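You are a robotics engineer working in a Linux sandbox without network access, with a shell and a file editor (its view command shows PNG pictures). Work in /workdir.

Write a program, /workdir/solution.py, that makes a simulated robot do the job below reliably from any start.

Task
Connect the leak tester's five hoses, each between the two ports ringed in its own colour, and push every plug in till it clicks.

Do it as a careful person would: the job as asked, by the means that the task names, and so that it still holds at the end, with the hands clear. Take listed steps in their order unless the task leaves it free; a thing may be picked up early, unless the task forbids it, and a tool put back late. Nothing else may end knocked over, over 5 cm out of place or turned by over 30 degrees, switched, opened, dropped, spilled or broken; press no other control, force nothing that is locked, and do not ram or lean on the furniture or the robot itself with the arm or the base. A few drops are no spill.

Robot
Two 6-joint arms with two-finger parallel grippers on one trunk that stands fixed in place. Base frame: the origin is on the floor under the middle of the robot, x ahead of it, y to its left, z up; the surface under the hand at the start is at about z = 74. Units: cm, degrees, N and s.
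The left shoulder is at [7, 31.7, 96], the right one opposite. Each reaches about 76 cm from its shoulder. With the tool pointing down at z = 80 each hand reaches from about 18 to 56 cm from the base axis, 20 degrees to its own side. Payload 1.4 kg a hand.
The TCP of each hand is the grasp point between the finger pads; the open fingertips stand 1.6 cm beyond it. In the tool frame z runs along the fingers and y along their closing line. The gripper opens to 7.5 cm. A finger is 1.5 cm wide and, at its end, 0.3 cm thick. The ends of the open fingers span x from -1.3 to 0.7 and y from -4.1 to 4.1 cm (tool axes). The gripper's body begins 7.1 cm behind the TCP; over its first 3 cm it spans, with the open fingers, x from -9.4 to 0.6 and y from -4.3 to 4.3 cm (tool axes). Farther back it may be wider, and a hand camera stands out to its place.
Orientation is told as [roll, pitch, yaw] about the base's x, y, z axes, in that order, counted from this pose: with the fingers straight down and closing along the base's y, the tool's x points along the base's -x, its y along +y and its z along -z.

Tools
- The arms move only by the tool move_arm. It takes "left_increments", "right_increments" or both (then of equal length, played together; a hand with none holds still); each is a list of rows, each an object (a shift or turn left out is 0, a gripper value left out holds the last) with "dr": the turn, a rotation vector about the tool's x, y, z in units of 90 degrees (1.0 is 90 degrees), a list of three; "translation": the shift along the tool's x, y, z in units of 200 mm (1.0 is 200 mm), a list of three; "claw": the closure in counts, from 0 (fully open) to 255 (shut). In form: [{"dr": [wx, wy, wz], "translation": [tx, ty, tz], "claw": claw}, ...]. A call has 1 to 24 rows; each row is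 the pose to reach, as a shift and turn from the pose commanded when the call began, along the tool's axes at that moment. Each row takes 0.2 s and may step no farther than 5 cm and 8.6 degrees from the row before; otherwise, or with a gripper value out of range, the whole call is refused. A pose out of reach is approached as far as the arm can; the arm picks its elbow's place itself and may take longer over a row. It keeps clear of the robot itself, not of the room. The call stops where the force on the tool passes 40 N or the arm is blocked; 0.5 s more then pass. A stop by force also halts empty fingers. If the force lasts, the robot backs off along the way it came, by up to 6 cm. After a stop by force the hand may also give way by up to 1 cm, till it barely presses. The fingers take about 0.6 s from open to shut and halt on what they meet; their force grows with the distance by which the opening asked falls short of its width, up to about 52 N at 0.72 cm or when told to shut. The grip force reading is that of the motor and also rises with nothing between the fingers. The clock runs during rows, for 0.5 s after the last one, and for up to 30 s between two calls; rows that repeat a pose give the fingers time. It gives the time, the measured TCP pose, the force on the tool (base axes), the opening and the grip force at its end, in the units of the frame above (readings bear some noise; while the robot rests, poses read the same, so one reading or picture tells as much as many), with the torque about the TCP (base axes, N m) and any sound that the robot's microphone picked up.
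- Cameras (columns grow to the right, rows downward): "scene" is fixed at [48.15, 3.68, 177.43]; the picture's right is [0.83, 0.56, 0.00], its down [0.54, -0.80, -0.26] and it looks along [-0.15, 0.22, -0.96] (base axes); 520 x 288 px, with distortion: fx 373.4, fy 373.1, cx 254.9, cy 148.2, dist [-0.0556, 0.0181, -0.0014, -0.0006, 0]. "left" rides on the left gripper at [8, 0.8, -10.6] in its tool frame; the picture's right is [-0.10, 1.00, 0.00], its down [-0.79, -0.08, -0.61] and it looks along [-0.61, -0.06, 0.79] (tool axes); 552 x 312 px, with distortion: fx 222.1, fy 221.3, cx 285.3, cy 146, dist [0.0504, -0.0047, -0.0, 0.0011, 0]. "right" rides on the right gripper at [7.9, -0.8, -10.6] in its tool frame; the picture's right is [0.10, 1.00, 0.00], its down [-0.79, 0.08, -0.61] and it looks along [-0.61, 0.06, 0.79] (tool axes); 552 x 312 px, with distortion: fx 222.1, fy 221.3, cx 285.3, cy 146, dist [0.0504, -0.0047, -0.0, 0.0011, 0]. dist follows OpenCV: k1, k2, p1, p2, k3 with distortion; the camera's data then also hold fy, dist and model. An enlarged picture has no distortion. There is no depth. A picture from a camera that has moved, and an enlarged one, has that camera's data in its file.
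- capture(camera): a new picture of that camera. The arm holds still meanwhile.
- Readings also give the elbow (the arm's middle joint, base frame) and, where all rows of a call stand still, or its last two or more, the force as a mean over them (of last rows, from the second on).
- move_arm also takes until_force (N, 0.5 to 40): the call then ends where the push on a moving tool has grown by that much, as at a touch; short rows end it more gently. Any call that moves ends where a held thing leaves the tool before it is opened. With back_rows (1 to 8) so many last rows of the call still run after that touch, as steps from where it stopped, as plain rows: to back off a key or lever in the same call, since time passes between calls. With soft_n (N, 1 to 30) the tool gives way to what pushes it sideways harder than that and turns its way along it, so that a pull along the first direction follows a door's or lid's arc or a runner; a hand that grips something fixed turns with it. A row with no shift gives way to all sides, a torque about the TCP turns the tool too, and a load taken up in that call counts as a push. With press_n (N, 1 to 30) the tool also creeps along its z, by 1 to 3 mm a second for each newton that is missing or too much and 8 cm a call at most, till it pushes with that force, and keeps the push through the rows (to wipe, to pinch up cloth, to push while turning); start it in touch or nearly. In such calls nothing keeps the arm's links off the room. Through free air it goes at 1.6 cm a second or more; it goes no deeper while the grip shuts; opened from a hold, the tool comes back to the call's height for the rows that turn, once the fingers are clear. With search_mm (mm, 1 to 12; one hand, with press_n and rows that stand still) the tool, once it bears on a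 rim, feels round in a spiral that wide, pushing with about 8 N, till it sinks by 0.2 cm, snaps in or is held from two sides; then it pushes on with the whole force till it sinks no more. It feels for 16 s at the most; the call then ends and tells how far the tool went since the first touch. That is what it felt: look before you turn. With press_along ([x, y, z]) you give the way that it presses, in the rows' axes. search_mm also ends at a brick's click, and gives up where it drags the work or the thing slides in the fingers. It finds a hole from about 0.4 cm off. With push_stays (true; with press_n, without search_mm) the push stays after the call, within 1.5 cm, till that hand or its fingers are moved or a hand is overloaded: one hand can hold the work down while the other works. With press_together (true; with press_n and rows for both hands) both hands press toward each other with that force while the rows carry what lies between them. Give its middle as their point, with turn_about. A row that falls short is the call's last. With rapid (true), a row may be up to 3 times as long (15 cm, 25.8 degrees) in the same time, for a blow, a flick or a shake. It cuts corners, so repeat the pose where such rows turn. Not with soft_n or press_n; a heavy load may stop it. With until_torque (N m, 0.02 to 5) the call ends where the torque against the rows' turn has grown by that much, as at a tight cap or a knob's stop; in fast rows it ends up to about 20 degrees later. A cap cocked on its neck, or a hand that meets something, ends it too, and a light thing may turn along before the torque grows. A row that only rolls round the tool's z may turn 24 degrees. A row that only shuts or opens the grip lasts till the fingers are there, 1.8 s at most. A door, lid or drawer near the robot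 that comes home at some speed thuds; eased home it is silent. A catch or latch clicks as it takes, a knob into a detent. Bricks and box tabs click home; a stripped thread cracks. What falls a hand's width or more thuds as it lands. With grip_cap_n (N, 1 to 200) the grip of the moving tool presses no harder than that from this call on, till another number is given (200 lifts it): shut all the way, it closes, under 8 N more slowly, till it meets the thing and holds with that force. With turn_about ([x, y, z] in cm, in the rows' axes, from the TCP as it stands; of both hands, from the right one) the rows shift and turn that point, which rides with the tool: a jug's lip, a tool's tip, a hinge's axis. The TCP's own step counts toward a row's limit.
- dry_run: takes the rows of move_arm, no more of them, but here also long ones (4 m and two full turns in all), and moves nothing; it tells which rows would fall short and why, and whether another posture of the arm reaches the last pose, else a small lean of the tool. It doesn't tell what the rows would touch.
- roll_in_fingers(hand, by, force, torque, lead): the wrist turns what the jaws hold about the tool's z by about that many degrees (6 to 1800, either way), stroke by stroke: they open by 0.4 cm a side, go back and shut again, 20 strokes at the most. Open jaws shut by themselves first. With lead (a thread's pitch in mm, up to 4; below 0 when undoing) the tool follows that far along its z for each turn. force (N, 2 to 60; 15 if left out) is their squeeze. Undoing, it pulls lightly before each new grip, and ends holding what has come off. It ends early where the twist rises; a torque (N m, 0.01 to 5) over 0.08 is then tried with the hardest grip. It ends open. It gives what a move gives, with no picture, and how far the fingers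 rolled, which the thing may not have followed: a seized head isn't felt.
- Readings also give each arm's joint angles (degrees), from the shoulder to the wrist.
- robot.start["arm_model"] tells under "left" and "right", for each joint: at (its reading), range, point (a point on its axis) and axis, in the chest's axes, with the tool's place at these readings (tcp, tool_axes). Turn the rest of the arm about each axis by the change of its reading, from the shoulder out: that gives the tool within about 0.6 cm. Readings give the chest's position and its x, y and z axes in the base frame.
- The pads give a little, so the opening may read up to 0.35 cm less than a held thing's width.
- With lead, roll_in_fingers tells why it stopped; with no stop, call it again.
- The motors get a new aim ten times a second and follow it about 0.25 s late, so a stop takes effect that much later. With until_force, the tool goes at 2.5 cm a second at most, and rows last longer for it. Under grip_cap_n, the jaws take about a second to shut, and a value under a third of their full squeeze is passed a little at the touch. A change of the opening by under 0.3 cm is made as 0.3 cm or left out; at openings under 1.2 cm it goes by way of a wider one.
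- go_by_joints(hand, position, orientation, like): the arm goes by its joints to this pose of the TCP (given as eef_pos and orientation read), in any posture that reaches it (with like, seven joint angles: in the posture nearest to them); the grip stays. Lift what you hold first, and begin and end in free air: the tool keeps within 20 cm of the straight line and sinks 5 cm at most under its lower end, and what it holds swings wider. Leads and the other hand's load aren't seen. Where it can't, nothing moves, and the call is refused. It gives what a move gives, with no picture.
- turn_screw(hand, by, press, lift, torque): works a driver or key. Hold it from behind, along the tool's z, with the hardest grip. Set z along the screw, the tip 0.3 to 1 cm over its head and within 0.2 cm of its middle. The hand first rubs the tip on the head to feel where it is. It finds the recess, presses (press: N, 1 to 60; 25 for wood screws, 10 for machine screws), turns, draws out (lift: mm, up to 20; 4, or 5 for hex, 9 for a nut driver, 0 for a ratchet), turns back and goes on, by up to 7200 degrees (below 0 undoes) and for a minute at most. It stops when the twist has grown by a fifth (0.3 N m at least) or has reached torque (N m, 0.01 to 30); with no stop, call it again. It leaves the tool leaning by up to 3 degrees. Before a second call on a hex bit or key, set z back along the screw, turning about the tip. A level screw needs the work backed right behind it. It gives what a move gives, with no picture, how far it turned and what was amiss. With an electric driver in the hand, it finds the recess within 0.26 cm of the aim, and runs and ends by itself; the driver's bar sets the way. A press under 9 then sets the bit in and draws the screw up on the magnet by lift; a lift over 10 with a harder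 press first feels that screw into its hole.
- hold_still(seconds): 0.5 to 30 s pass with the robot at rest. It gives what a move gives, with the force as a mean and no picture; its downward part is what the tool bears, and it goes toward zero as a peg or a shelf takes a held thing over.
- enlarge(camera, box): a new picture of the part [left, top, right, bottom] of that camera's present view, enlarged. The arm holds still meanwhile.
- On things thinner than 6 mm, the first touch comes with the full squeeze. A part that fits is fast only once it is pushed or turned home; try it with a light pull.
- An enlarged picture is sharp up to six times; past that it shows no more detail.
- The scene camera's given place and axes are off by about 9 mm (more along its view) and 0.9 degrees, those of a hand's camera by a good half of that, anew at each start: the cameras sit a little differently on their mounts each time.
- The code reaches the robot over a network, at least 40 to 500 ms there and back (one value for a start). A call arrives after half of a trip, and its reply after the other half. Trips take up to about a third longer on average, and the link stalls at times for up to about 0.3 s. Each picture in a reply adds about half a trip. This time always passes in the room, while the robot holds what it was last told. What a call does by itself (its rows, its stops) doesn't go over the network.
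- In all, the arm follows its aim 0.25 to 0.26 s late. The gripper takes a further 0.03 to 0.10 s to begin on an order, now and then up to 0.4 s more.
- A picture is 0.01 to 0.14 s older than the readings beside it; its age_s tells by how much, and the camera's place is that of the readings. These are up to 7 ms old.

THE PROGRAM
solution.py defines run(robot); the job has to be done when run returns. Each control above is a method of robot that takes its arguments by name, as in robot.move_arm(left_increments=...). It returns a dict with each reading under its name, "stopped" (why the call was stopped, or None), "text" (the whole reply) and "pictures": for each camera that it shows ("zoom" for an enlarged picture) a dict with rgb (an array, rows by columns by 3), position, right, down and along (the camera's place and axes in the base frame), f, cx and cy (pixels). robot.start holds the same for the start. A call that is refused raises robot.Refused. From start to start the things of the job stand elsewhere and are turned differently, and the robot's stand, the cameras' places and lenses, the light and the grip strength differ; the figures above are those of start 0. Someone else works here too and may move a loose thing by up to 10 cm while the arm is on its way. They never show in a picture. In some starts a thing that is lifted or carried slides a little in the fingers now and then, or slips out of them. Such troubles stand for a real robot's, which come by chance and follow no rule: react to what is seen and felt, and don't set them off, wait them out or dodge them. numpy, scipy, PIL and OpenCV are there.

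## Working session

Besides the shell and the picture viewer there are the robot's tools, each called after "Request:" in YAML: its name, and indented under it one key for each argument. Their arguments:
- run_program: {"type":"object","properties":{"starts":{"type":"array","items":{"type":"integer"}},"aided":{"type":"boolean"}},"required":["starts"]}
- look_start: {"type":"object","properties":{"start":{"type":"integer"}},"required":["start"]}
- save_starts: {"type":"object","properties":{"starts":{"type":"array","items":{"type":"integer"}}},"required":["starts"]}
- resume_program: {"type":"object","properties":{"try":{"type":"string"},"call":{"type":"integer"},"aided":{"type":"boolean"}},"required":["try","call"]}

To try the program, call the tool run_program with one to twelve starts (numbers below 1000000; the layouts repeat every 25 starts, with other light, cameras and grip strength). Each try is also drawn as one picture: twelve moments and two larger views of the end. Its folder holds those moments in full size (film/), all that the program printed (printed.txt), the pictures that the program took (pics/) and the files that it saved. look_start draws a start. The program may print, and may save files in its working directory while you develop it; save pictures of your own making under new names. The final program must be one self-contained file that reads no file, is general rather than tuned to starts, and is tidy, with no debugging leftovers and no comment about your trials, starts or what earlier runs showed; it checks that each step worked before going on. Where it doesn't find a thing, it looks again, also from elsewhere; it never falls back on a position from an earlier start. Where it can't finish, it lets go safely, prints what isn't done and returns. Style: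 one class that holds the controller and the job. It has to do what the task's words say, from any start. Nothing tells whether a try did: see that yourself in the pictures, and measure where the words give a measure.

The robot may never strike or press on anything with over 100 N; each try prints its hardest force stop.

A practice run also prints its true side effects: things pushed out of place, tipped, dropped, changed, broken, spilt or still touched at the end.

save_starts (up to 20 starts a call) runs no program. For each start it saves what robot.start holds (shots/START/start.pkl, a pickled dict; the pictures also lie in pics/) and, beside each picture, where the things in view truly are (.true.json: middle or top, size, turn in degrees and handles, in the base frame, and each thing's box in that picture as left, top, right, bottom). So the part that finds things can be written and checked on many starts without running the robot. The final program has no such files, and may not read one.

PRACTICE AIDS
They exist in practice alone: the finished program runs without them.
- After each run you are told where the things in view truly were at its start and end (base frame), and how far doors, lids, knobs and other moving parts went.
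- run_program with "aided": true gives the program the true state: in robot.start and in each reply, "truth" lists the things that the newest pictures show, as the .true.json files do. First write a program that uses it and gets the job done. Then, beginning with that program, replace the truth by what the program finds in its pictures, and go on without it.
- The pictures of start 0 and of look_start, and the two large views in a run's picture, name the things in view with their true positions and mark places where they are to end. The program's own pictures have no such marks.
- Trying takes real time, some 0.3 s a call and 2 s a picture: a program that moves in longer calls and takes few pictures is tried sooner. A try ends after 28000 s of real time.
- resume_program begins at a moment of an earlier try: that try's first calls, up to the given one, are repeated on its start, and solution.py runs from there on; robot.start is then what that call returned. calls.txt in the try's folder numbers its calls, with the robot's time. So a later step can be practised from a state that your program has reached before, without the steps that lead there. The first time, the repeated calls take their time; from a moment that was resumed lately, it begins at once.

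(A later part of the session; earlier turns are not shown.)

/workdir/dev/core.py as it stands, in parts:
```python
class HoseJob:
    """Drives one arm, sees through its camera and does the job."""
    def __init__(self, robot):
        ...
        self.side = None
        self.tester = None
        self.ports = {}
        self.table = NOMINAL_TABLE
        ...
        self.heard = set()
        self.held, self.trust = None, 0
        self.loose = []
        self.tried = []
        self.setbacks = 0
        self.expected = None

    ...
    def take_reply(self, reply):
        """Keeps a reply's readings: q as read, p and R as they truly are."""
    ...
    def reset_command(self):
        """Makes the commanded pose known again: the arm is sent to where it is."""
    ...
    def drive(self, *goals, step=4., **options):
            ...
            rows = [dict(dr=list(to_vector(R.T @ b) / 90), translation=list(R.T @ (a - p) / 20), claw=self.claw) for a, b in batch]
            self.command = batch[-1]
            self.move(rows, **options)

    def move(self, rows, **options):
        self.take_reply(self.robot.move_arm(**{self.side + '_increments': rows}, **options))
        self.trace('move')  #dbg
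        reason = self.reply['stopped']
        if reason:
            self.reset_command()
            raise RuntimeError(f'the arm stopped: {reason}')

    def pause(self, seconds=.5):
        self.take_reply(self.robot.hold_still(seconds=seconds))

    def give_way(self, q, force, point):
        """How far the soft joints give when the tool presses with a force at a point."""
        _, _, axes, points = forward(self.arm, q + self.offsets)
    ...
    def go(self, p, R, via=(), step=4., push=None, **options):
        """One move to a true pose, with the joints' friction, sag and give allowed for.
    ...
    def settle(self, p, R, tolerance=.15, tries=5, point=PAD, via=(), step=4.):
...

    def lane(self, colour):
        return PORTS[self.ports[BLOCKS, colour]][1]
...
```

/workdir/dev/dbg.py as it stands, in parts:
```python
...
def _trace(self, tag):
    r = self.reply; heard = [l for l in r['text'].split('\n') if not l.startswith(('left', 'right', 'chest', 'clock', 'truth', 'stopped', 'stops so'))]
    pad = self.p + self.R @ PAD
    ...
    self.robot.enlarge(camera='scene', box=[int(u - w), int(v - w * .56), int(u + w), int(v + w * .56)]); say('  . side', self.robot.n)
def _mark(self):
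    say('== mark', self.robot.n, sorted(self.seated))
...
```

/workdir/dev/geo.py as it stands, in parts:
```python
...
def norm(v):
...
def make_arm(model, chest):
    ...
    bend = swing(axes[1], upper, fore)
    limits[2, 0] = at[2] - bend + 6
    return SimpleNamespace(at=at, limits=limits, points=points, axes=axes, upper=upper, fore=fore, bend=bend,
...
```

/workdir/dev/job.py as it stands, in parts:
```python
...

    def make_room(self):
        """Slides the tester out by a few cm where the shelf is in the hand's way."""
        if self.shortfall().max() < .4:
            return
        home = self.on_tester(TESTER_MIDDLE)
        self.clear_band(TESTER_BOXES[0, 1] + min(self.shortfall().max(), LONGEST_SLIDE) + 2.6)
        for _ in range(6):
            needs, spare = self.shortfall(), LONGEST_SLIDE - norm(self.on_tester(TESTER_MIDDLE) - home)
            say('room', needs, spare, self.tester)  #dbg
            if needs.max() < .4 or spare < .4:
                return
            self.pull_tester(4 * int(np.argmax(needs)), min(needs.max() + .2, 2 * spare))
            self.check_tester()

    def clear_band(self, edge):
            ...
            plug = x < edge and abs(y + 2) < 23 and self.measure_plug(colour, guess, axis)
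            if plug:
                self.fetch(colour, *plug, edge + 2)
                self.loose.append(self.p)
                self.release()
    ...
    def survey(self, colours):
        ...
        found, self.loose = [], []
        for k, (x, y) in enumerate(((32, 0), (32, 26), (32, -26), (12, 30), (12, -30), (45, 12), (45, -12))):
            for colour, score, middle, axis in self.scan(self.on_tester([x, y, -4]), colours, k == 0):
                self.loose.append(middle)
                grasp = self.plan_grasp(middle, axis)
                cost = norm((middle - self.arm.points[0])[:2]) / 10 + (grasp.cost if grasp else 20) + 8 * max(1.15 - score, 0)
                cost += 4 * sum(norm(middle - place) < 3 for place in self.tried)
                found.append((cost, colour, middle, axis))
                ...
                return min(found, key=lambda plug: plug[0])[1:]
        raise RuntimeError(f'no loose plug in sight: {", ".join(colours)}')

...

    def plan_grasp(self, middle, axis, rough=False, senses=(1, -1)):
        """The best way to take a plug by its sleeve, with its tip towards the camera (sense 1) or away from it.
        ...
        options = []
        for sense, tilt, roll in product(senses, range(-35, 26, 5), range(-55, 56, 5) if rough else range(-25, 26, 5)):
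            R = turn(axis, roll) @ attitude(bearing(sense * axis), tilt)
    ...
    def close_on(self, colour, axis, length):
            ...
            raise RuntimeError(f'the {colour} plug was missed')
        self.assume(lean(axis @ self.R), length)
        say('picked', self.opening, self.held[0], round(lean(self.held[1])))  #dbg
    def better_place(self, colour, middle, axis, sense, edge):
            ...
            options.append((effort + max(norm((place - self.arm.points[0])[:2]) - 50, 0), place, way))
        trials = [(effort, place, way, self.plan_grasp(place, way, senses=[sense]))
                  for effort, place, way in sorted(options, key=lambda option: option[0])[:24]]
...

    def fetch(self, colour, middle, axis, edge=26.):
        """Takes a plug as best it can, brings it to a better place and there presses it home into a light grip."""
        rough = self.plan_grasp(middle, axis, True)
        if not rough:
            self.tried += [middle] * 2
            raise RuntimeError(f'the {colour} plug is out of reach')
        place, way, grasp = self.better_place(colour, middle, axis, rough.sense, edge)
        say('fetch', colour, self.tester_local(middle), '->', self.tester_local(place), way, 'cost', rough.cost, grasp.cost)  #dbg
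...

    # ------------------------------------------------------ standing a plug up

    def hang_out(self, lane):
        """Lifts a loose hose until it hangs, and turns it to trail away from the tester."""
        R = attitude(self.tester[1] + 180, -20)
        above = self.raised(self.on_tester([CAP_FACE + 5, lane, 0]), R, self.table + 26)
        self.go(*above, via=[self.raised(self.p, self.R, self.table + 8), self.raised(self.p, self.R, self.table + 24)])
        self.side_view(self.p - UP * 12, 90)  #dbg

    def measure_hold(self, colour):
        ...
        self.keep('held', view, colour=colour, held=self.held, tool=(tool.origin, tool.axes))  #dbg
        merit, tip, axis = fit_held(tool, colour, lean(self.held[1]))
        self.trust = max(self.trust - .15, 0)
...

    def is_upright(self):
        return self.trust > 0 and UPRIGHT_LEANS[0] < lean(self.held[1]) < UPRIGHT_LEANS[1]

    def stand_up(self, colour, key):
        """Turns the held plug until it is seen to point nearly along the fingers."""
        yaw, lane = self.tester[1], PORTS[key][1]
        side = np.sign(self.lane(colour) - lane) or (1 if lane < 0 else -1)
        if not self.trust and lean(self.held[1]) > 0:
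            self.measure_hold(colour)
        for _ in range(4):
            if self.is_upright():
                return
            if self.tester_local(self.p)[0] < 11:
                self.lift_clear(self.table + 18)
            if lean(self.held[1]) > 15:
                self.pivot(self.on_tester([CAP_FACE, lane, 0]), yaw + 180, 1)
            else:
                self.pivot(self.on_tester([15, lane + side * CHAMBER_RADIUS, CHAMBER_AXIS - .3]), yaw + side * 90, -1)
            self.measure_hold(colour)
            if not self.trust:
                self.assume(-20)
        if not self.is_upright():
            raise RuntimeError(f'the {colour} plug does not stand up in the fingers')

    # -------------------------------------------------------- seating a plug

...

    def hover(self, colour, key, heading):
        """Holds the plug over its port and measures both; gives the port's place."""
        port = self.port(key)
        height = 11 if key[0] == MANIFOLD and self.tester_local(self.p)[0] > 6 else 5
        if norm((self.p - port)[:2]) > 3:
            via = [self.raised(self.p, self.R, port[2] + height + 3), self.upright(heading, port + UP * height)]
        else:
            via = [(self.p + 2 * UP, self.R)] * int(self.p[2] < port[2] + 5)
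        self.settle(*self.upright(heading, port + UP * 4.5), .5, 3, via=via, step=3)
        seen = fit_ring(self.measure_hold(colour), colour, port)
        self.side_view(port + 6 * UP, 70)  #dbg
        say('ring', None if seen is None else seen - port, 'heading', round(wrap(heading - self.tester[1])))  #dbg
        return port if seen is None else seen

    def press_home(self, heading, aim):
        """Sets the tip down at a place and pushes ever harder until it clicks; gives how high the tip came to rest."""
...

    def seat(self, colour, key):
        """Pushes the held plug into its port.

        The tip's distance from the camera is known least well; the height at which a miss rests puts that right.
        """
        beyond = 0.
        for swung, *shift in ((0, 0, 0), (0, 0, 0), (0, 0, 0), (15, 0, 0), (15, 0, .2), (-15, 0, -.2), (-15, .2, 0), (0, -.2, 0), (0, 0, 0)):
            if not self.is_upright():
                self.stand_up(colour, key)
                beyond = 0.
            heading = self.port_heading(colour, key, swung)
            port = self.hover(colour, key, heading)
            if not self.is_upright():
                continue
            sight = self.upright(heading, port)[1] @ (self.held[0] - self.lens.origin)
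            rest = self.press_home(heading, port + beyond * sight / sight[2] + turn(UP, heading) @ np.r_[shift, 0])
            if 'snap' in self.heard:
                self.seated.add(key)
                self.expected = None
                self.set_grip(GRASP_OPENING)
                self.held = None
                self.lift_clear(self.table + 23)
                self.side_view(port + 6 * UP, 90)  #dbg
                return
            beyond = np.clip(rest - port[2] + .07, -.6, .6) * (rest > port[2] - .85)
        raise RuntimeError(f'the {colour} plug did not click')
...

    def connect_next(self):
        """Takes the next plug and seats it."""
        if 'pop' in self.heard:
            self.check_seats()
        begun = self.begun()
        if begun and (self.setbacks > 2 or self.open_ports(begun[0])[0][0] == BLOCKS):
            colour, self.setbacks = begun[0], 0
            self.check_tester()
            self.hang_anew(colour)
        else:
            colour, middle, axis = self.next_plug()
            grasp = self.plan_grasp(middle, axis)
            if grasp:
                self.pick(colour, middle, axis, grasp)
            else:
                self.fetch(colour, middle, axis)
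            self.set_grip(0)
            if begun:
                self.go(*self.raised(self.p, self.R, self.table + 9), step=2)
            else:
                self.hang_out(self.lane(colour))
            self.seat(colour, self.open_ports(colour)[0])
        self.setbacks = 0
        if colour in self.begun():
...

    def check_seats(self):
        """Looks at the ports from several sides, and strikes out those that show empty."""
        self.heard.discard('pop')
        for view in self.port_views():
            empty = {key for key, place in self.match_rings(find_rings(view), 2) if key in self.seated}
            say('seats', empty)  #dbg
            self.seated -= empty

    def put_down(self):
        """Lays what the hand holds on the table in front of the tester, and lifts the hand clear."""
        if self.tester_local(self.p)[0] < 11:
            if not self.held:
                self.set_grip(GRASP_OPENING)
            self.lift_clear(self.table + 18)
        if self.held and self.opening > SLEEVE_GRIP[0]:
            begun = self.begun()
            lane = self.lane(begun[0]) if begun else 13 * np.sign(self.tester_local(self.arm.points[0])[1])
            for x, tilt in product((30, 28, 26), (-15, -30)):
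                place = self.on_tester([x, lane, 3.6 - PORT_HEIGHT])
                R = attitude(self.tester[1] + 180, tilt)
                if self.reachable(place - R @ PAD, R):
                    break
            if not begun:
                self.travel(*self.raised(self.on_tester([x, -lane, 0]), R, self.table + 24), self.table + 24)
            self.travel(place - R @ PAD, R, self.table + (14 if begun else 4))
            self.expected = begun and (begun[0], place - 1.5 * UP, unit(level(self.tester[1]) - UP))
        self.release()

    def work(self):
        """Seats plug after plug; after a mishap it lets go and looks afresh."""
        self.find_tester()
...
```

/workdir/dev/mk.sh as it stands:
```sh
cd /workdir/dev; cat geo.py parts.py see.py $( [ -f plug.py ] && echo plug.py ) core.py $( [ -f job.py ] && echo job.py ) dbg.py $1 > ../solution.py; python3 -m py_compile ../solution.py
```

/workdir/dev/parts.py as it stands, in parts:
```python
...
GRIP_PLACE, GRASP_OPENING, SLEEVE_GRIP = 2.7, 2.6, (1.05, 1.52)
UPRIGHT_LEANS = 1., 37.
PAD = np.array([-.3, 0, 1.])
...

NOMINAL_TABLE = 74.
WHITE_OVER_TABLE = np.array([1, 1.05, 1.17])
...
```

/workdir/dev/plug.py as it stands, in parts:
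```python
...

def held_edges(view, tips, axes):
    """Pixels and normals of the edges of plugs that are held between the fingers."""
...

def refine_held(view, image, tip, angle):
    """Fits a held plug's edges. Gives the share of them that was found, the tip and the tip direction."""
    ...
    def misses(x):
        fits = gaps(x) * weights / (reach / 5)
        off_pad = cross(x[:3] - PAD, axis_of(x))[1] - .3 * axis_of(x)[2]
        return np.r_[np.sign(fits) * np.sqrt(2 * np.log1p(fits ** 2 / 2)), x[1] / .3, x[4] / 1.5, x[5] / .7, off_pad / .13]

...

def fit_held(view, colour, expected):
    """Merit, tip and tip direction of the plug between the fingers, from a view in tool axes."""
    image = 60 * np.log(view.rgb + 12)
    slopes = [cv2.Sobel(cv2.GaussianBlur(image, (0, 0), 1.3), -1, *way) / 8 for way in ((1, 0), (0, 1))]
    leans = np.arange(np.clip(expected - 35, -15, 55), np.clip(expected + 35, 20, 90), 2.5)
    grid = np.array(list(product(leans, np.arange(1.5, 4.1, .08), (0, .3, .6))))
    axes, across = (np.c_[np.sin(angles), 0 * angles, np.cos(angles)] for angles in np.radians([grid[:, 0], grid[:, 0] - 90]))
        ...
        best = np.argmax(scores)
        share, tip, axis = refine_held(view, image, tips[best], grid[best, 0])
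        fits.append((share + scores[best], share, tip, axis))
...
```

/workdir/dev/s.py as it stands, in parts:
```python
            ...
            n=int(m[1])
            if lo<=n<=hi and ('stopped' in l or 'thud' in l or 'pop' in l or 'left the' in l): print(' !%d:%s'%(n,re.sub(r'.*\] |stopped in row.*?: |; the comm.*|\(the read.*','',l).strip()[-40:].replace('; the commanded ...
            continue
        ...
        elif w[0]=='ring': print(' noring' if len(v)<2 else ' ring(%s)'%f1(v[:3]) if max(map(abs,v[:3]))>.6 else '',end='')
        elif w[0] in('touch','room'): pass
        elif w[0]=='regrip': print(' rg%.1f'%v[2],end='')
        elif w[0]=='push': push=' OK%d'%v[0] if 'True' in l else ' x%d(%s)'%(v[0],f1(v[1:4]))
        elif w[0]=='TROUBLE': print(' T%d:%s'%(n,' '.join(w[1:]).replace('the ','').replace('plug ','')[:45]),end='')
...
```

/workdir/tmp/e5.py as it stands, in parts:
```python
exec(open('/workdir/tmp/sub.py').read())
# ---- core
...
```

View /workdir/tmp/a.png

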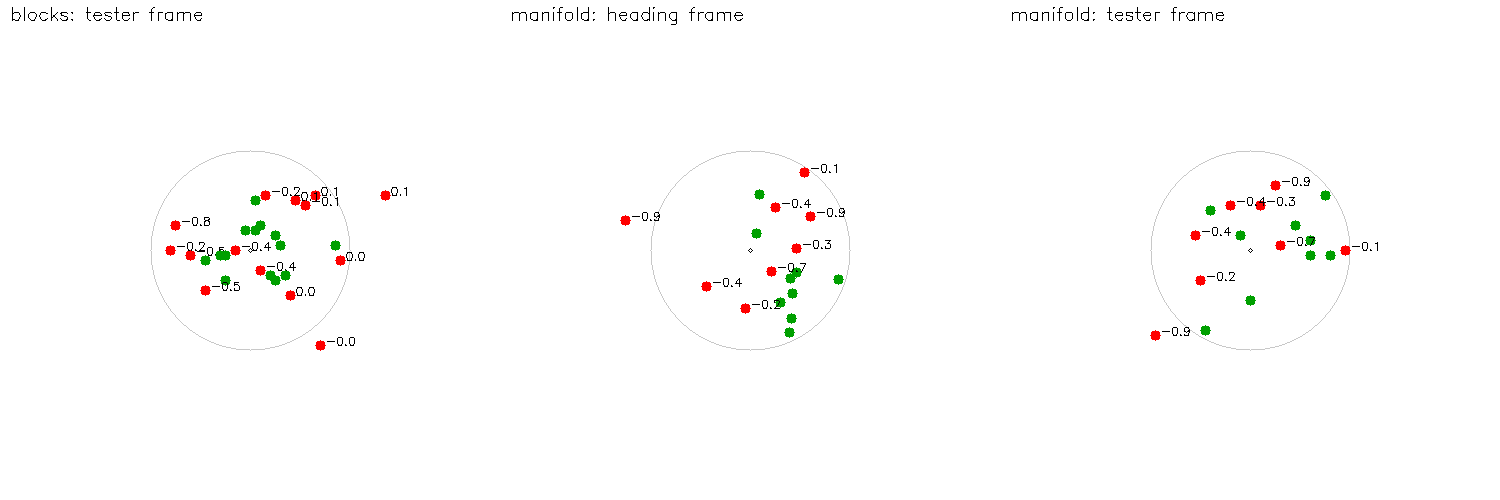

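```bash
cd /workdir; grep -h -m3 -i "short\|out of reach" runs/031_start16/calls.txt | cut -c1-400; cat > tmp/e1.py <<'E'
exec(open('/workdir/tmp/sub.py').read())
sub('geo.py','at[2] - bend + 6','at[2] - bend + 10')
# A: a row that falls short
sub('core.py','''            self.command = batch[-1]
            self.move(rows, **options)
''','''            self.command = batch[-1]
            if not self.move(rows, **options):
                return
''')
func('core.py','move','''
    def move(self, rows, **options):
        """Plays rows; tells whether the arm could follow all of them."""
        self.take_reply(self.robot.move_arm(**{self.side + '_increments': rows}, **options))
        self.trace('move')  #dbg
        reason = self.reply['stopped']
        short = any(line.startswith(f'{self.side} hand ') for line in self.reply['text'].splitlines())
        if reason or short:
            self.reset_command()
        if reason:
            raise RuntimeError(f'the arm stopped: {reason}')
        return not short
''')
sub('dbg.py',"('left', 'right', 'chest'","('left_', 'right_', 'chest'")
sub('core.py',"self.held, self.trust = None, 0","self.held, self.trust, self.off_pad = None, 0, 0.")
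# the plug's offset in the pads
sub('plug.py','def refine_held(view, image, tip, angle):','def refine_held(view, image, tip, angle, off_pad):')
sub('plug.py','''        off_pad = cross(x[:3] - PAD, axis_of(x))[1] - .3 * axis_of(x)[2]
''','''        aside = beside_pad(x[:3], axis_of(x)) - off_pad * axis_of(x)[2]
''')
sub('plug.py','off_pad / .13]','aside / .13]')
sub('plug.py','''def held_edges(''','''def beside_pad(tip, axis):
    """How far a held plug's axis passes from the middle of the pads, away from the camera."""
    return cross(tip - PAD, axis)[1]


def held_edges(''')
sub('plug.py','''def fit_held(view, colour, expected):
    """Merit, tip and tip direction of the plug between the fingers, from a view in tool axes."""''','''def fit_held(view, colour, expected, off_pad):
    """Merit, tip and tip direction of the plug between the fingers, from a view in tool axes.

    It is expected at about a lean, and about so far from the middle of the pads.
    """''')
sub('plug.py','np.arange(1.5, 4.1, .08), (0, .3, .6))','np.arange(1.5, 4.1, .08), off_pad + np.array([-.3, 0, .3]))')
sub('plug.py','tips[best], grid[best, 0])','tips[best], grid[best, 0], off_pad)')
sub('plug.py','np.clip(expected - 35, -15, 55)','np.clip(expected - 35, -20, 55)')
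sub('job.py','fit_held(tool, colour, lean(self.held[1]))','fit_held(tool, colour, lean(self.held[1]), self.off_pad)')
E
python3 tmp/e1.py; cat > tmp/t32.py <<'E'
exec(open('/workdir/dev/load.py').read())
say=lambda *a:None
for v in load(*sys.argv[1:]):
    if v.tag!='held': continue
    tilt=-degrees(asin(np.clip(-v.R[2,0],-1,1)))
    if abs(tilt+17)>2.5 or abs(lean(v.held[1])-21)>.1: continue
    T=[x for x in v.truth if x['name']==v.colour+' plug']
    if not T: continue
    T=min(T,key=lambda x:norm(x['centre']-v.p))
    tool=SimpleNamespace(rgb=v.rgb,f=v.f,centre=v.centre,origin=v.tool[0],axes=v.tool[1])
    out=[]
    for off in (.3,0,-.3):
        m,tip,ax=fit_held(tool,v.colour,10,off); out.append('%.2f φ%3.0f L%.1f'%(m,lean(ax),(tip-PAD)@ax))
    print(v.run[4:],v.n,v.colour[0],'true φ %3.0f'%(-tilt-T['tilt']),' | '.join(out),flush=True)
E
python3 tmp/t32.py 031_start2 031_start14 031_start24 031_start11 | awk 'NR%2==1' | head -50
```

```text
start2 102 g true φ   1 1.64 φ  5 L3.5 | 1.73 φ  3 L3.2 | 1.74 φ  2 L2.8
start2 394 y true φ  -2 1.81 φ -1 L3.1 | 1.77 φ -1 L2.8 | 1.83 φ -2 L2.6
start2 534 w true φ  14 1.75 φ 16 L3.6 | 1.77 φ 16 L3.5 | 1.93 φ 14 L3.4
start2 678 r true φ   5 1.85 φ  7 L3.3 | 1.87 φ  6 L3.2 | 1.87 φ  6 L3.0
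start14 220 b true φ   5 1.91 φ  6 L2.5 | 1.84 φ  6 L2.4 | 1.72 φ  5 L2.0
start14 358 r true φ  -9 1.49 φ -9 L2.6 | 1.54 φ-11 L1.9 | 1.56 φ-11 L1.8
start14 379 r true φ  -9 1.64 φ -9 L2.6 | 1.65 φ -9 L2.2 | 1.62 φ -9 L1.9
start14 488 r true φ -11 1.44 φ -4 L4.0 | 1.49 φ -9 L3.3 | 1.64 φ -9 L2.7
start14 508 r true φ -10 1.37 φ -3 L4.2 | 1.44 φ -4 L3.7 | 1.57 φ -9 L2.8
start14 565 r true φ  -3 1.66 φ -1 L3.2 | 1.68 φ -2 L2.9 | 1.66 φ -4 L2.4
start14 585 r true φ  -3 1.62 φ -1 L3.1 | 1.70 φ -2 L2.8 | 1.65 φ -3 L2.4
start14 713 r true φ  -2 1.60 φ  1 L3.4 | 1.58 φ  1 L3.2 | 1.60 φ -0 L2.8
start14 765 r true φ  -1 1.63 φ  2 L3.5 | 1.71 φ  0 L3.1 | 1.72 φ -0 L2.8
start24 134 b true φ  -9 0.93 φ-19 L3.6 | 0.93 φ-19 L3.4 | 0.80 φ-15 L3.2
start24 154 b true φ  -7 1.27 φ -2 L4.2 | 1.41 φ -8 L2.6 | 1.39 φ -8 L2.5
start24 257 r true φ   9 1.53 φ  9 L2.7 | 1.47 φ  8 L2.1 | 1.61 φ  8 L2.3
start24 375 w true φ  -5 1.15 φ -2 L3.6 | 1.16 φ -3 L3.1 | 1.17 φ-13 L3.4
start24 395 w true φ  -1 1.25 φ  3 L3.5 | 1.26 φ -1 L2.8 | 1.18 φ -3 L2.2
start24 435 w true φ -15 1.13 φ-19 L1.5 | 1.16 φ-20 L1.4 | 1.24 φ-13 L2.7
start24 455 w true φ  -9 1.14 φ-18 L1.5 | 1.06 φ-18 L1.4 | 1.20 φ -8 L2.8
start24 492 w true φ -36 1.05 φ-12 L3.1 | 1.03 φ-13 L3.0 | 0.99 φ-14 L1.5
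start24 514 w true φ -35 0.98 φ-14 L3.6 | 0.86 φ-17 L2.8 | 0.86 φ-13 L1.9
start24 551 w true φ -13 1.20 φ 46 L2.5 | 1.06 φ-21 L1.5 | 1.01 φ 43 L2.4
start24 582 w true φ  -7 1.05 φ-18 L1.7 | 1.02 φ-22 L2.2 | 1.08 φ-17 L1.7
start24 624 b true φ -59 1.16 φ 11 L3.8 | 1.25 φ-18 L1.3 | 1.18 φ -1 L3.5
start24 645 b true φ -60 1.18 φ 13 L4.0 | 1.11 φ  1 L3.7 | 1.05 φ  0 L3.5
start24 764 y true φ  -1 1.06 φ-17 L2.6 | 0.99 φ-18 L1.2 | 1.03 φ-19 L3.7
start24 784 y true φ  -1 1.00 φ 20 L3.7 | 1.12 φ 17 L3.3 | 1.05 φ 15 L3.0
start11 60 g true φ  -8 1.37 φ -6 L3.9 | 1.48 φ -7 L3.0 | 1.60 φ -7 L3.0
start11 80 g true φ  -7 1.07 φ-19 L2.3 | 1.19 φ-18 L2.1 | 1.32 φ -8 L1.5
start11 126 b true φ  -2 1.46 φ  0 L3.5 | 1.50 φ -1 L3.2 | 1.56 φ -2 L2.8
start11 146 b true φ  -3 1.48 φ  0 L3.7 | 1.51 φ -0 L3.3 | 1.52 φ -1 L3.0
start11 219 b true φ   1 1.50 φ  2 L3.1 | 1.53 φ  1 L2.9 | 1.56 φ  0 L2.4
```

```bash
cd /workdir; cat > tmp/e2.py <<'E'
exec(open('/workdir/tmp/sub.py').read())
sub('parts.py','UPRIGHT_LEANS = 1., 37.','UPRIGHT_LEANS = -5., 37.')
func('job.py','assume','''
    def assume(self, angle, length=None, off_pad=0.):
        """Takes the plug to sit at a lean, until it is seen."""
        if length is None:
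            length = np.clip((self.held[0] - PAD) @ self.held[1], 2, 3.6)
        axis = turn((0, 1, 0), angle) @ UP
        self.held, self.trust, self.off_pad = (PAD + length * axis - [off_pad, 0, 0], axis), 0, off_pad
''')
sub('job.py',"self.assume(lean(axis @ self.R), length)","self.assume(lean(axis @ self.R), length, .2)")
func('job.py','pivot','''
    def pivot(self, face, heading, sense, end):
        """Turns the plug in a light grip: its tip rests on a face while the hand swings up to an end slant, then tilts.

        The face is a cap on the camera's side (sense 1), where the fingertips end the stroke,
        or a chamber's flank on the other side (sense -1).
        """
        tip, axis = self.held
        angle, length, way = lean(axis), np.clip((tip - PAD) @ axis, 2, 3.8), level(heading) * sense
        force, tilts = (2.5, range(8, -20, -3)) if sense > 0 else (1.4, (-25, -21, -17))
        if sense > 0:
            face = face + UP * max(-.75 - length * cos(radians(end)), -3.15)

        def pose(slant, tilt, shift=0):
            R = attitude(heading, tilt)
            pad = face - way * NIPPLE_RADIUS + length * (UP * cos(radians(slant)) - way * sin(radians(slant)))
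            return pad + shift - R @ PAD, R

        last = next((tilt for tilt in tilts if self.reachable(*pose(end, tilt, -way), 2)), tilts[-1])
        first = sense * min(sense * np.clip(sense * 38 - angle, -28, 25), sense * last)
        start = sense * (angle + first)
        above = pose(start, first, 6 * UP - way)
        via = [self.raised(self.p, self.R, face[2] + 8), self.raised(*above, self.table + 11), above]
        self.settle(*pose(start, first, -.9 * way), .4, 2, via=via, step=3)
        self.side_view(face)  #dbg
        self.set_grip(0, 2)
        for tilt, via in ((first, [pose((start + end) / 2, first)]), (last, [])):
            for _ in range(4):
                self.go(*pose(end, tilt), via=via, step=.8, push=(way * force, face))
                short = (pose(end, tilt)[0] - self.p) @ way
                say('pivot', sense, round(start), round(tilt), round(force, 1), 'short', round(short, 2), 'dz', round(self.p[2] - pose(end, tilt)[0][2], 2))  #dbg
                if short < .4:
                    break
                via, force = [], force + .7
            self.side_view(face)  #dbg
        self.set_grip(0)
        if sense > 0:
            self.assume(end - last, off_pad=.3)
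        else:
            self.assume(-last - 14, off_pad=-.15)
        self.go(*self.raised(*pose(end, last, -way), face[2] + 10), via=[pose(end, last, .5 * UP - way)], step=3)
        self.check_hold()
''')
func('job.py','is_upright','''
    def is_upright(self):
        return UPRIGHT_LEANS[0] < lean(self.held[1]) < UPRIGHT_LEANS[1]
''')
func('job.py','stand_up','''
    def stand_up(self, colour, key):
        """Turns the held plug until it points nearly along the fingers."""
        yaw, lane = self.tester[1], PORTS[key][1]
        side = np.sign(self.lane(colour) - lane) or (1 if lane < 0 else -1)
        if not self.trust and lean(self.held[1]) > UPRIGHT_LEANS[1]:
            self.measure_hold(colour)
        for _ in range(4):
            if self.is_upright():
                return
            if self.tester_local(self.p)[0] < 11:
                self.lift_clear(self.table + 18)
            if lean(self.held[1]) > 15:
                self.pivot(self.on_tester([CAP_FACE, lane, 0]), yaw + 180, 1, 21)
            else:
                flank = self.on_tester([15, lane + side * CHAMBER_RADIUS, CHAMBER_AXIS - .3])
                self.pivot(flank, yaw + side * 90, -1, max(-8 - 7 * self.pivots, -25))
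                self.pivots += 1
            self.measure_hold(colour)
        if not self.is_upright():
            raise RuntimeError(f'the {colour} plug does not stand up in the fingers')
''')
func('job.py','hover','''
    def hover(self, colour, key, heading):
        """Holds the plug over its port and measures both; gives the port's place, or None if it is not seen."""
        port = self.port(key)
        height = 11 if key[0] == MANIFOLD and self.tester_local(self.p)[0] > 6 else 5
        if norm((self.p - port)[:2]) > 3:
            via = [self.raised(self.p, self.R, port[2] + height + 3), self.upright(heading, port + UP * height)]
        else:
            via = [(self.p + 2 * UP, self.R)] * int(self.p[2] < port[2] + 5)
        self.settle(*self.upright(heading, port + UP * 4.5), .5, 3, via=via, step=3)
        seen = fit_ring(self.measure_hold(colour), colour, port)
        self.side_view(port + 6 * UP, 70)  #dbg
        say('ring', None if seen is None else seen - port, 'heading', round(wrap(heading - self.tester[1])))  #dbg
        return seen
''')
func('job.py','press_home','''
    def set_down(self, heading, aim, height):
        """Lowers the tip from a height over a place until it touches; gives where it is then."""
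        tip = self.held[0]
        self.settle(*self.upright(heading, aim + height * UP), .1, 4, point=tip, step=1)
        say('aimed', self.p + self.R @ tip - aim)  #dbg
        for depth in (.3, .8, 1.3):
            self.go(*self.upright(heading, aim - depth * UP), step=.6)
            touch = self.p + self.R @ tip
            if touch[2] > aim[2] - depth + .12:
                break
        return touch

    def press_home(self, heading, touch, port, gauged):
        """Pushes ever harder while the tip seems to go in, until it clicks; gives the depth it had under a medium push.

        Once the hold is gauged by touch, a tip that stays level with the port is known to be beside the hole.
        """
        place, depths = touch, []
        for force in (7, 14, 21, 27, 33):
            self.go(*self.upright(heading, np.r_[touch[:2], place[2]]), step=.8, push=(-force * UP, touch))
            place = self.p + self.R @ self.held[0]
            depths.append(port[2] - place[2] - FLAT_GIVE)
            say('push', force, place - port, 'snap' in self.heard, self.reply[self.side + '_ft_force'])  #dbg
            beside = (force == 14 and gauged and depths[1] < .25
                      or force == 21 and depths[2] - depths[0] < (.25 if depths[2] > .5 else .5))
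            if 'snap' in self.heard or beside or norm((place - touch)[:2]) > .9:
                break
        self.go(*self.upright(heading, np.r_[touch[:2], place[2] + .15]), step=1.5)
        return depths[:2][-1]

    def feel_in(self, heading, port):
        """Tries place after place on a port, the likeliest first; tells whether the plug went in and clicked.

        The tip's distance from the camera is known least well; the height at which a miss rests puts that right.
        """
        spots = np.array([(x, y, 0) for x, y in product(np.arange(-.5, .51, .05), repeat=2)])

        def near(place, radius):
            return np.exp(-.5 * ((spots - place)[:, :2] ** 2).sum(1) / radius ** 2)

        chance, drift = near(.05 * level(heading), .18), np.zeros(3)
        self.heard.discard('snap')
        for tries in range(7):
            aim = port + max(spots, key=lambda spot: chance @ near(spot, .12))
            touch = self.set_down(heading, aim - drift, .4 if tries else .55)
            say('touch', tries, touch - port, aim - port)  #dbg
            drift = (drift + .4 * (touch - aim)) * [1, 1, 0]
            depth = self.press_home(heading, touch, port, tries > 0)
            if 'snap' in self.heard:
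                return True
            if not tries or abs(depth) > .4:
                sight = self.R @ (self.held[0] - self.lens.origin)
                error = np.clip(depth, -.8, 1.4) * sight / sight[2]
                self.held, touch = (self.held[0] + error @ self.R, self.held[1]), touch + error
                self.off_pad = np.clip(beside_pad(*self.held), -.8, .8)
                say('gauged', round(depth, 2), round(self.off_pad, 2))  #dbg
                if abs(depth) > .7 or tries:
                    self.trust = min(self.trust, .1)
                    return False
            chance *= 1 - .9 * near(touch - port, .13)
        return False
''')
func('job.py','seat','''
    def seat(self, colour, key):
        """Stands the held plug up, pushes it into its port and lets go."""
        self.pivots, unseen = 0, 0
        for swung in (0, 0, 15, -15, 0, 15, -15):
            self.stand_up(colour, key)
            heading = self.port_heading(colour, key, swung)
            port = self.hover(colour, key, heading)
            unseen += port is None
            if not self.trust and swung:
                self.assume(-20, off_pad=self.off_pad)
            if not (self.trust and self.is_upright()):
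                continue
            if unseen > 2:
                raise RuntimeError(f'the {colour} ring is not where it was')
            if self.feel_in(heading, self.port(key) if port is None else port):
                self.seated.add(key)
                self.expected = None
                self.set_grip(GRASP_OPENING)
                self.held = None
                self.lift_clear(self.table + 23)
                self.side_view(self.port(key) + 6 * UP, 90)  #dbg
                return
        raise RuntimeError(f'the {colour} plug did not click')
''')
sub('parts.py','UPRIGHT_LEANS =','FLAT_GIVE = .12\nUPRIGHT_LEANS =')
sub('core.py','self.setbacks = 0\n','self.setbacks = self.pivots = 0\n')
# F: lay the hose out
sub('job.py','''        R = attitude(self.tester[1] + 180, -20)
        far, near = (self.raised(self.on_tester([x, self.lane(colour), 0]), R, self.table + z) for x, z in ((30, 27), (22, 11)))
        self.go(*near, via=[far], step=2.5)
''','''        R = attitude(self.tester[1] + 180, 15)
        far, near = (self.raised(self.on_tester([x, self.lane(colour), z - PORT_HEIGHT]) - R @ PAD, R, self.table + z)
                     for x, z in ((31, 25), (25, 6)))
        self.go(*near, via=[far], step=2.5)
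        self.side_view(self.p, 90)  #dbg
''')
# E: senses
sub('job.py','''                grasp = self.plan_grasp(middle, axis)
                cost = norm((middle - self.arm.points[0])[:2]) / 10 + (grasp.cost if grasp else 20) + 8 * max(1.15 - score, 0)
''','''                sense = self.sense(colour)
                grasp = self.plan_grasp(middle, axis, sense)
                cost = grasp.cost if grasp else 14 if self.plan_grasp(middle, axis, sense, True) else 24
                cost += norm((middle - self.arm.points[0])[:2]) / 10 + 8 * max(1.15 - score, 0)
''')
sub('job.py','''        for k, (x, y) in enumerate(((32, 0), (32, 26), (32, -26), (12, 30), (12, -30), (45, 12), (45, -12))):
            for colour, score, middle, axis in self.scan(self.on_tester([x, y, -4]), colours, k == 0):''','''        for k, (x, y) in enumerate(((32, 0), (32, 26), (32, -26), (12, 30), (12, -30), (45, 12), (45, -12))):
            for colour, score, middle, axis in self.scan(self.on_tester([x, y * self.own_side(), -4]), colours, k == 0):''')
sub('core.py','''    def lane(self, colour):''','''    def own_side(self):
        """The side of the tester that the arm stands on: 1 or -1."""
        return np.sign(self.arm.points[0][1])

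    def lane(self, colour):''')
sub('job.py','''    def plan_grasp(self, middle, axis, rough=False, senses=(1, -1)):''','''    def sense(self, colour):
        """A first plug is taken with its hose away from the camera, a second with its hose towards it."""
        return -1 if colour in self.begun() else 1

    def plan_grasp(self, middle, axis, sense, rough=False):''')
sub('job.py','for sense, tilt, roll in product(senses, range(-35','for tilt, roll in product(range(-35')
sub('job.py','self.plan_grasp(place, way, senses=[sense])','self.plan_grasp(place, way, sense)')
sub('job.py','''    def fetch(self, colour, middle, axis, edge=26.):
        """Takes a plug as best it can, brings it to a better place and there presses it home into a light grip."""
        rough = self.plan_grasp(middle, axis, True)
        if not rough:
            self.tried += [middle] * 2
            raise RuntimeError(f'the {colour} plug is out of reach')
''','''    def fetch(self, colour, middle, axis, rough, edge=26.):
        """Takes a plug as best it can, brings it to a better place and there presses it home into a light grip."""
''')
sub('job.py','''            if plug:
                self.fetch(colour, *plug, edge + 2)
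''','''            rough = plug and (self.plan_grasp(*plug, 1, True) or self.plan_grasp(*plug, -1, True))
            if rough:
                self.fetch(colour, *plug, rough, edge + 2)
''')
sub('job.py','''    # ------------------------------------------------------ standing a plug up
''','''    def take(self, colour, middle, axis):
        """Gets a plug into a firm grip, the right way round; tells whether it did, or only laid its hose out anew."""
        sense = self.sense(colour)
        grasp = self.plan_grasp(middle, axis, sense)
        rough = grasp or self.plan_grasp(middle, axis, sense, True) or sense > 0 and self.plan_grasp(middle, axis, -1, True)
        if not rough:
            self.tried += [middle] * 2
            self.setbacks += 2
            raise RuntimeError(f'the {colour} plug is out of reach')
        if grasp or rough.sense != sense:
            self.pick(colour, middle, axis, rough)
        else:
            self.fetch(colour, middle, axis, rough)
        self.set_grip(0)
        if rough.sense != sense:
            self.lay_out()
        return rough.sense == sense

    def lay_out(self):
        """Lets a loose hose hang, trails it along the front of the tester and lets go."""
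        way = self.tester[1] + 95 * self.own_side()
        R = attitude(way + 180 * (lean(self.held[1]) < 0), 0)
        places = [self.on_tester([x, y * self.own_side(), 2.5 - PORT_HEIGHT]) - R @ PAD for x in (29, 26) for y in (14, 20, 8, 26, 2)]
        place = next((place for place in places if self.reachable(place, R)), places[0])
        behind = place - 16 * level(way)
        turned = min((attitude(self.outward(behind) + 180 + swung, 0) for swung in range(-105, 106, 15)), key=lambda axes: norm(to_vector(axes.T @ R)))
        via = [self.raised(self.p, self.R, self.table + 8), self.raised(self.p, self.R, self.table + 24),
               self.raised(behind, turned, self.table + 24)]
        self.settle(place, R, 1, 2, via=via, step=3)
        self.side_view(self.p, 120)  #dbg
        say('laid out', self.tester_local(self.p))  #dbg
        self.release()

    # ------------------------------------------------------ standing a plug up
''')
func('job.py','connect_next','''
    def connect_next(self):
        """Takes the next plug and seats it."""
        if 'pop' in self.heard:
            self.check_seats()
        begun = self.begun()
        if begun and (self.setbacks > 2 or self.open_ports(begun[0])[0][0] == BLOCKS):
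            colour, self.setbacks = begun[0], 0
            self.check_tester()
            self.hang_anew(colour)
        else:
            colour, middle, axis = self.next_plug()
            if not self.take(colour, middle, axis):
                return
            if begun:
                self.go(*self.raised(self.p, self.R, self.table + 9), step=2)
            else:
                self.hang_out(self.lane(colour))
            self.seat(colour, self.open_ports(colour)[0])
        self.setbacks = 0
        if colour in self.begun():
            self.expected = colour, self.on_tester([30, self.lane(colour), -2.7]), unit(level(self.tester[1]) - .8 * UP)
''')
sub('job.py','''        raise RuntimeError(f'no loose plug in sight''','''        self.setbacks += 2
        raise RuntimeError(f'no loose plug in sight''')
func('job.py','put_down','''
    def put_down(self):
        """Lays what the hand holds on the table in front of the tester, and lifts the hand clear."""
        if self.opening < SLEEVE_GRIP[0]:
            self.held = None
        if self.tester_local(self.p)[0] < 11:
            if not self.held:
                self.set_grip(GRASP_OPENING)
            self.lift_clear(self.table + 18)
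        if self.held and not self.begun():
            return self.lay_out()
        if self.held:
            colour = self.begun()[0]
            for x, tilt in product((30, 28, 26), (-15, -30)):
                place = self.on_tester([x, self.lane(colour), 3.6 - PORT_HEIGHT])
                R = attitude(self.tester[1] + 180, tilt)
                if self.reachable(place - R @ PAD, R):
                    break
            self.travel(place - R @ PAD, R, self.table + 14)
            self.expected = colour, place - 1.5 * UP, unit(level(self.tester[1]) - UP)
        self.release()
''')
func('job.py','work','''
    def prepare(self):
        self.find_tester()
        self.calibrate()
        self.check_tester()
        self.ready = True

    def step(self):
        """Does the next thing that is to do; tells whether the job is done."""
        if not self.ready:
            self.prepare()
        if not self.seated:
            self.make_room()
        self.mark()  #dbg
        if len(self.seated) < len(PORTS):
            self.connect_next()
            return False
        self.check_seats()
        return len(self.seated) == len(PORTS)

    def attempt(self, action):
        """The result of an action, or None after a mishap."""
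        try:
            return action()
        except (RuntimeError, self.robot.Refused) as trouble:
            print(f'Setback: {trouble}')
            say('TROUBLE', trouble)  #dbg
            self.reset_command()
            self.setbacks += 1
            return None

    def work(self):
        """Seats plug after plug; after a mishap it lets go and looks afresh."""
        done, mishaps = False, 0
        while not done and self.reply['clock'] < TIME_LIMIT and mishaps < MOST_MISHAPS:
            done = self.attempt(self.step)
            if done is None:
                mishaps += 1
                self.let_go()
        if self.side:
            self.attempt(lambda: self.travel(*self.rest_pose(), height=self.table + 28))
        missing = [f'the {colour} plug at the {("manifold", "block")[row]}' for row, colour in product((BLOCKS, MANIFOLD), COLOURS)
                   if self.ports.get((row, colour)) not in self.seated]
        print('Not done: ' + ', '.join(missing) if missing else 'All ten plugs have clicked home.')
        say('END', len(self.seated), self.reply['clock'])  #dbg

    def let_go(self):
        for _ in range(3):
            if not self.ready or self.attempt(self.put_down) or not self.held:
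                return
        self.attempt(self.release)
''')
sub('job.py','''            return self.lay_out()
        if self.held:
''','''            return self.lay_out()
        if self.held:
''')
sub('job.py','if not self.ready or self.attempt(self.put_down) or not self.held:\n                return','if self.ready:\n                self.attempt(self.put_down)\n            if not self.held:\n                return')
sub('core.py','self.tester = None\n','self.tester, self.ready = None, False\n')
sub('parts.py','NOMINAL_TABLE = 74.','TIME_LIMIT, MOST_MISHAPS = 3600, 40\nNOMINAL_TABLE = 74.')
open('/workdir/dev/x5.py','w').write('''TIME_LIMIT, MOST_MISHAPS = 1400, 10
def run(robot):
    global SIDE
    j = begin(robot)
    SIDE = j.scene['along'][2] > -.75
    try:
        j.work()
    except Exception: say(traceback.format_exc())
''')
E
python3 tmp/e2.py && sh dev/mk.sh x5.py; grep -n "plan_grasp\|is_upright" dev/job.py; grep -h -i "hand " runs/031_start16/calls.txt | head -3 | cut -c1-300
```

```text
81:            rough = plug and (self.plan_grasp(*plug, 1, True) or self.plan_grasp(*plug, -1, True))
133:                grasp = self.plan_grasp(middle, axis, sense)
134:                cost = grasp.cost if grasp else 14 if self.plan_grasp(middle, axis, sense, True) else 24
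191:    def plan_grasp(self, middle, axis, sense, rough=False):
271:        trials = [(effort, place, way, self.plan_grasp(place, way, sense))
305:        grasp = self.plan_grasp(middle, axis, sense)
306:        rough = grasp or self.plan_grasp(middle, axis, sense, True) or sense > 0 and self.plan_grasp(middle, axis, -1, True)
405:    def is_upright(self):
415:            if self.is_upright():
426:        if not self.is_upright():
537:            if not (self.trust and self.is_upright()):
```

```bash
cd /workdir; cat > tmp/e3.py <<'E'
exec(open('/workdir/tmp/sub.py').read())
func('job.py','make_room','''
    def make_room(self):
        """Slides the tester out by a few cm where the shelf is in the hand's way."""
        for stroke in range(6):
            needs, spare = self.shortfall(), LONGEST_SLIDE - norm(self.on_tester(TESTER_MIDDLE) - self.home)
            if needs.max() < .4 or spare < .4:
                return
            say('room', needs, spare, self.tester)  #dbg
            if not stroke:
                self.clear_band(TESTER_BOXES[0, 1] + min(needs.max(), spare) + 2.6)
            self.pull_tester(4 * int(np.argmax(needs)), min(needs.max() + .2, 2 * spare))
            self.check_tester()
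''')
sub('job.py','        self.ready = True\n','        self.home = self.on_tester(TESTER_MIDDLE)\n')
sub('job.py','if not self.ready:\n            self.prepare()','if self.home is None:\n            self.prepare()\n        self.reset_command()')
sub('job.py','if self.ready:','if self.home is not None:')
sub('core.py','self.tester, self.ready = None, False','self.tester = self.home = None')
func('job.py','check_seats','''
    def check_seats(self):
        """Looks at the ports from several sides, and strikes out those that show empty: twice, or once after a pop."""
        least = 1 if 'pop' in self.heard else 2
        self.heard.discard('pop')
        empty = [key for view in self.port_views() for key, _ in self.match_rings(find_rings(view), 2)]
        say('seats', empty)  #dbg
        self.seated = {key for key in self.seated if empty.count(key) < least}
''')
sub('job.py',"        say('aimed', self.p + self.R @ tip - aim)  #dbg\n","        say('aimed', self.p + self.R @ tip - aim)  #dbg\n        if height > .5: self.low_look(aim)  #dbg\n")
sub('job.py',"        self.pivots, unseen = 0, 0\n","        self.pivots, unseen = 0, 0\n        self.dbg_colour = colour  #dbg\n")
sub('job.py',"        chance, drift = near(","        self.dbg_port = port  #dbg\n        chance, drift = near(")
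sub('dbg.py','def _mark(self):','''def _low(self, aim):
    view = self.look(self.p + self.R @ (self.held[0] - .5 * self.held[1]), 18)
    self.keep('low', view, colour=self.dbg_colour, held=self.held, port=self.dbg_port)
    seen = fit_ring(view, self.dbg_colour, self.dbg_port)
    say('low', None if seen is None else on_plane(view, project(view, seen), self.dbg_port[2]) - self.dbg_port, None if seen is None else round(seen[2] - self.dbg_port[2], 2))
HoseJob.low_look = _low
def _mark(self):''')
sub('s.py',"elif w[0] in('touch','room'): pass","elif w[0] in('touch','room','low'): pass\n        elif w[0]=='gauged': print(' g%.1f'%v[0] if abs(v[0])>.25 else '',end='')")
sub('s.py',"' x%d(%s)'%(v[0],f1(v[1:4]))","' x' if v[0]<22 else ' X%d(%s)'%(v[0],f1(v[1:4]))")
sub('s.py',"if lo<=n<=hi and ('stopped' in l","if lo<=n<=hi and ' hand ' in l and 'stopped' not in l: print(' !%d:short'%n,end='')\n            if lo<=n<=hi and ('stopped' in l")
E
python3 tmp/e3.py && sh dev/mk.sh x5.py; cat dev/m.py
```

```text
import sys,glob,cv2,numpy as np,os
# usage: m.py out cols scale files...
out,cols,s=sys.argv[1],int(sys.argv[2]),float(sys.argv[3])
ims=[]
for f in sys.argv[4:]:
    im=cv2.imread(f)
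    im=cv2.resize(im,None,fx=s,fy=s,interpolation=cv2.INTER_CUBIC if s>1 else cv2.INTER_AREA)
    cv2.putText(im,os.path.basename(f)[:-4],(3,14),0,0.5,(255,0,255),1,cv2.LINE_AA)
    ims.append(im)
h=max(i.shape[0] for i in ims);w=max(i.shape[1] for i in ims)
rows=(len(ims)+cols-1)//cols
M=np.zeros((rows*h,cols*w,3),np.uint8)
for k,im in enumerate(ims):
    M[k//cols*h:k//cols*h+im.shape[0],k%cols*w:k%cols*w+im.shape[1]]=im
cv2.imwrite(out,M)
```

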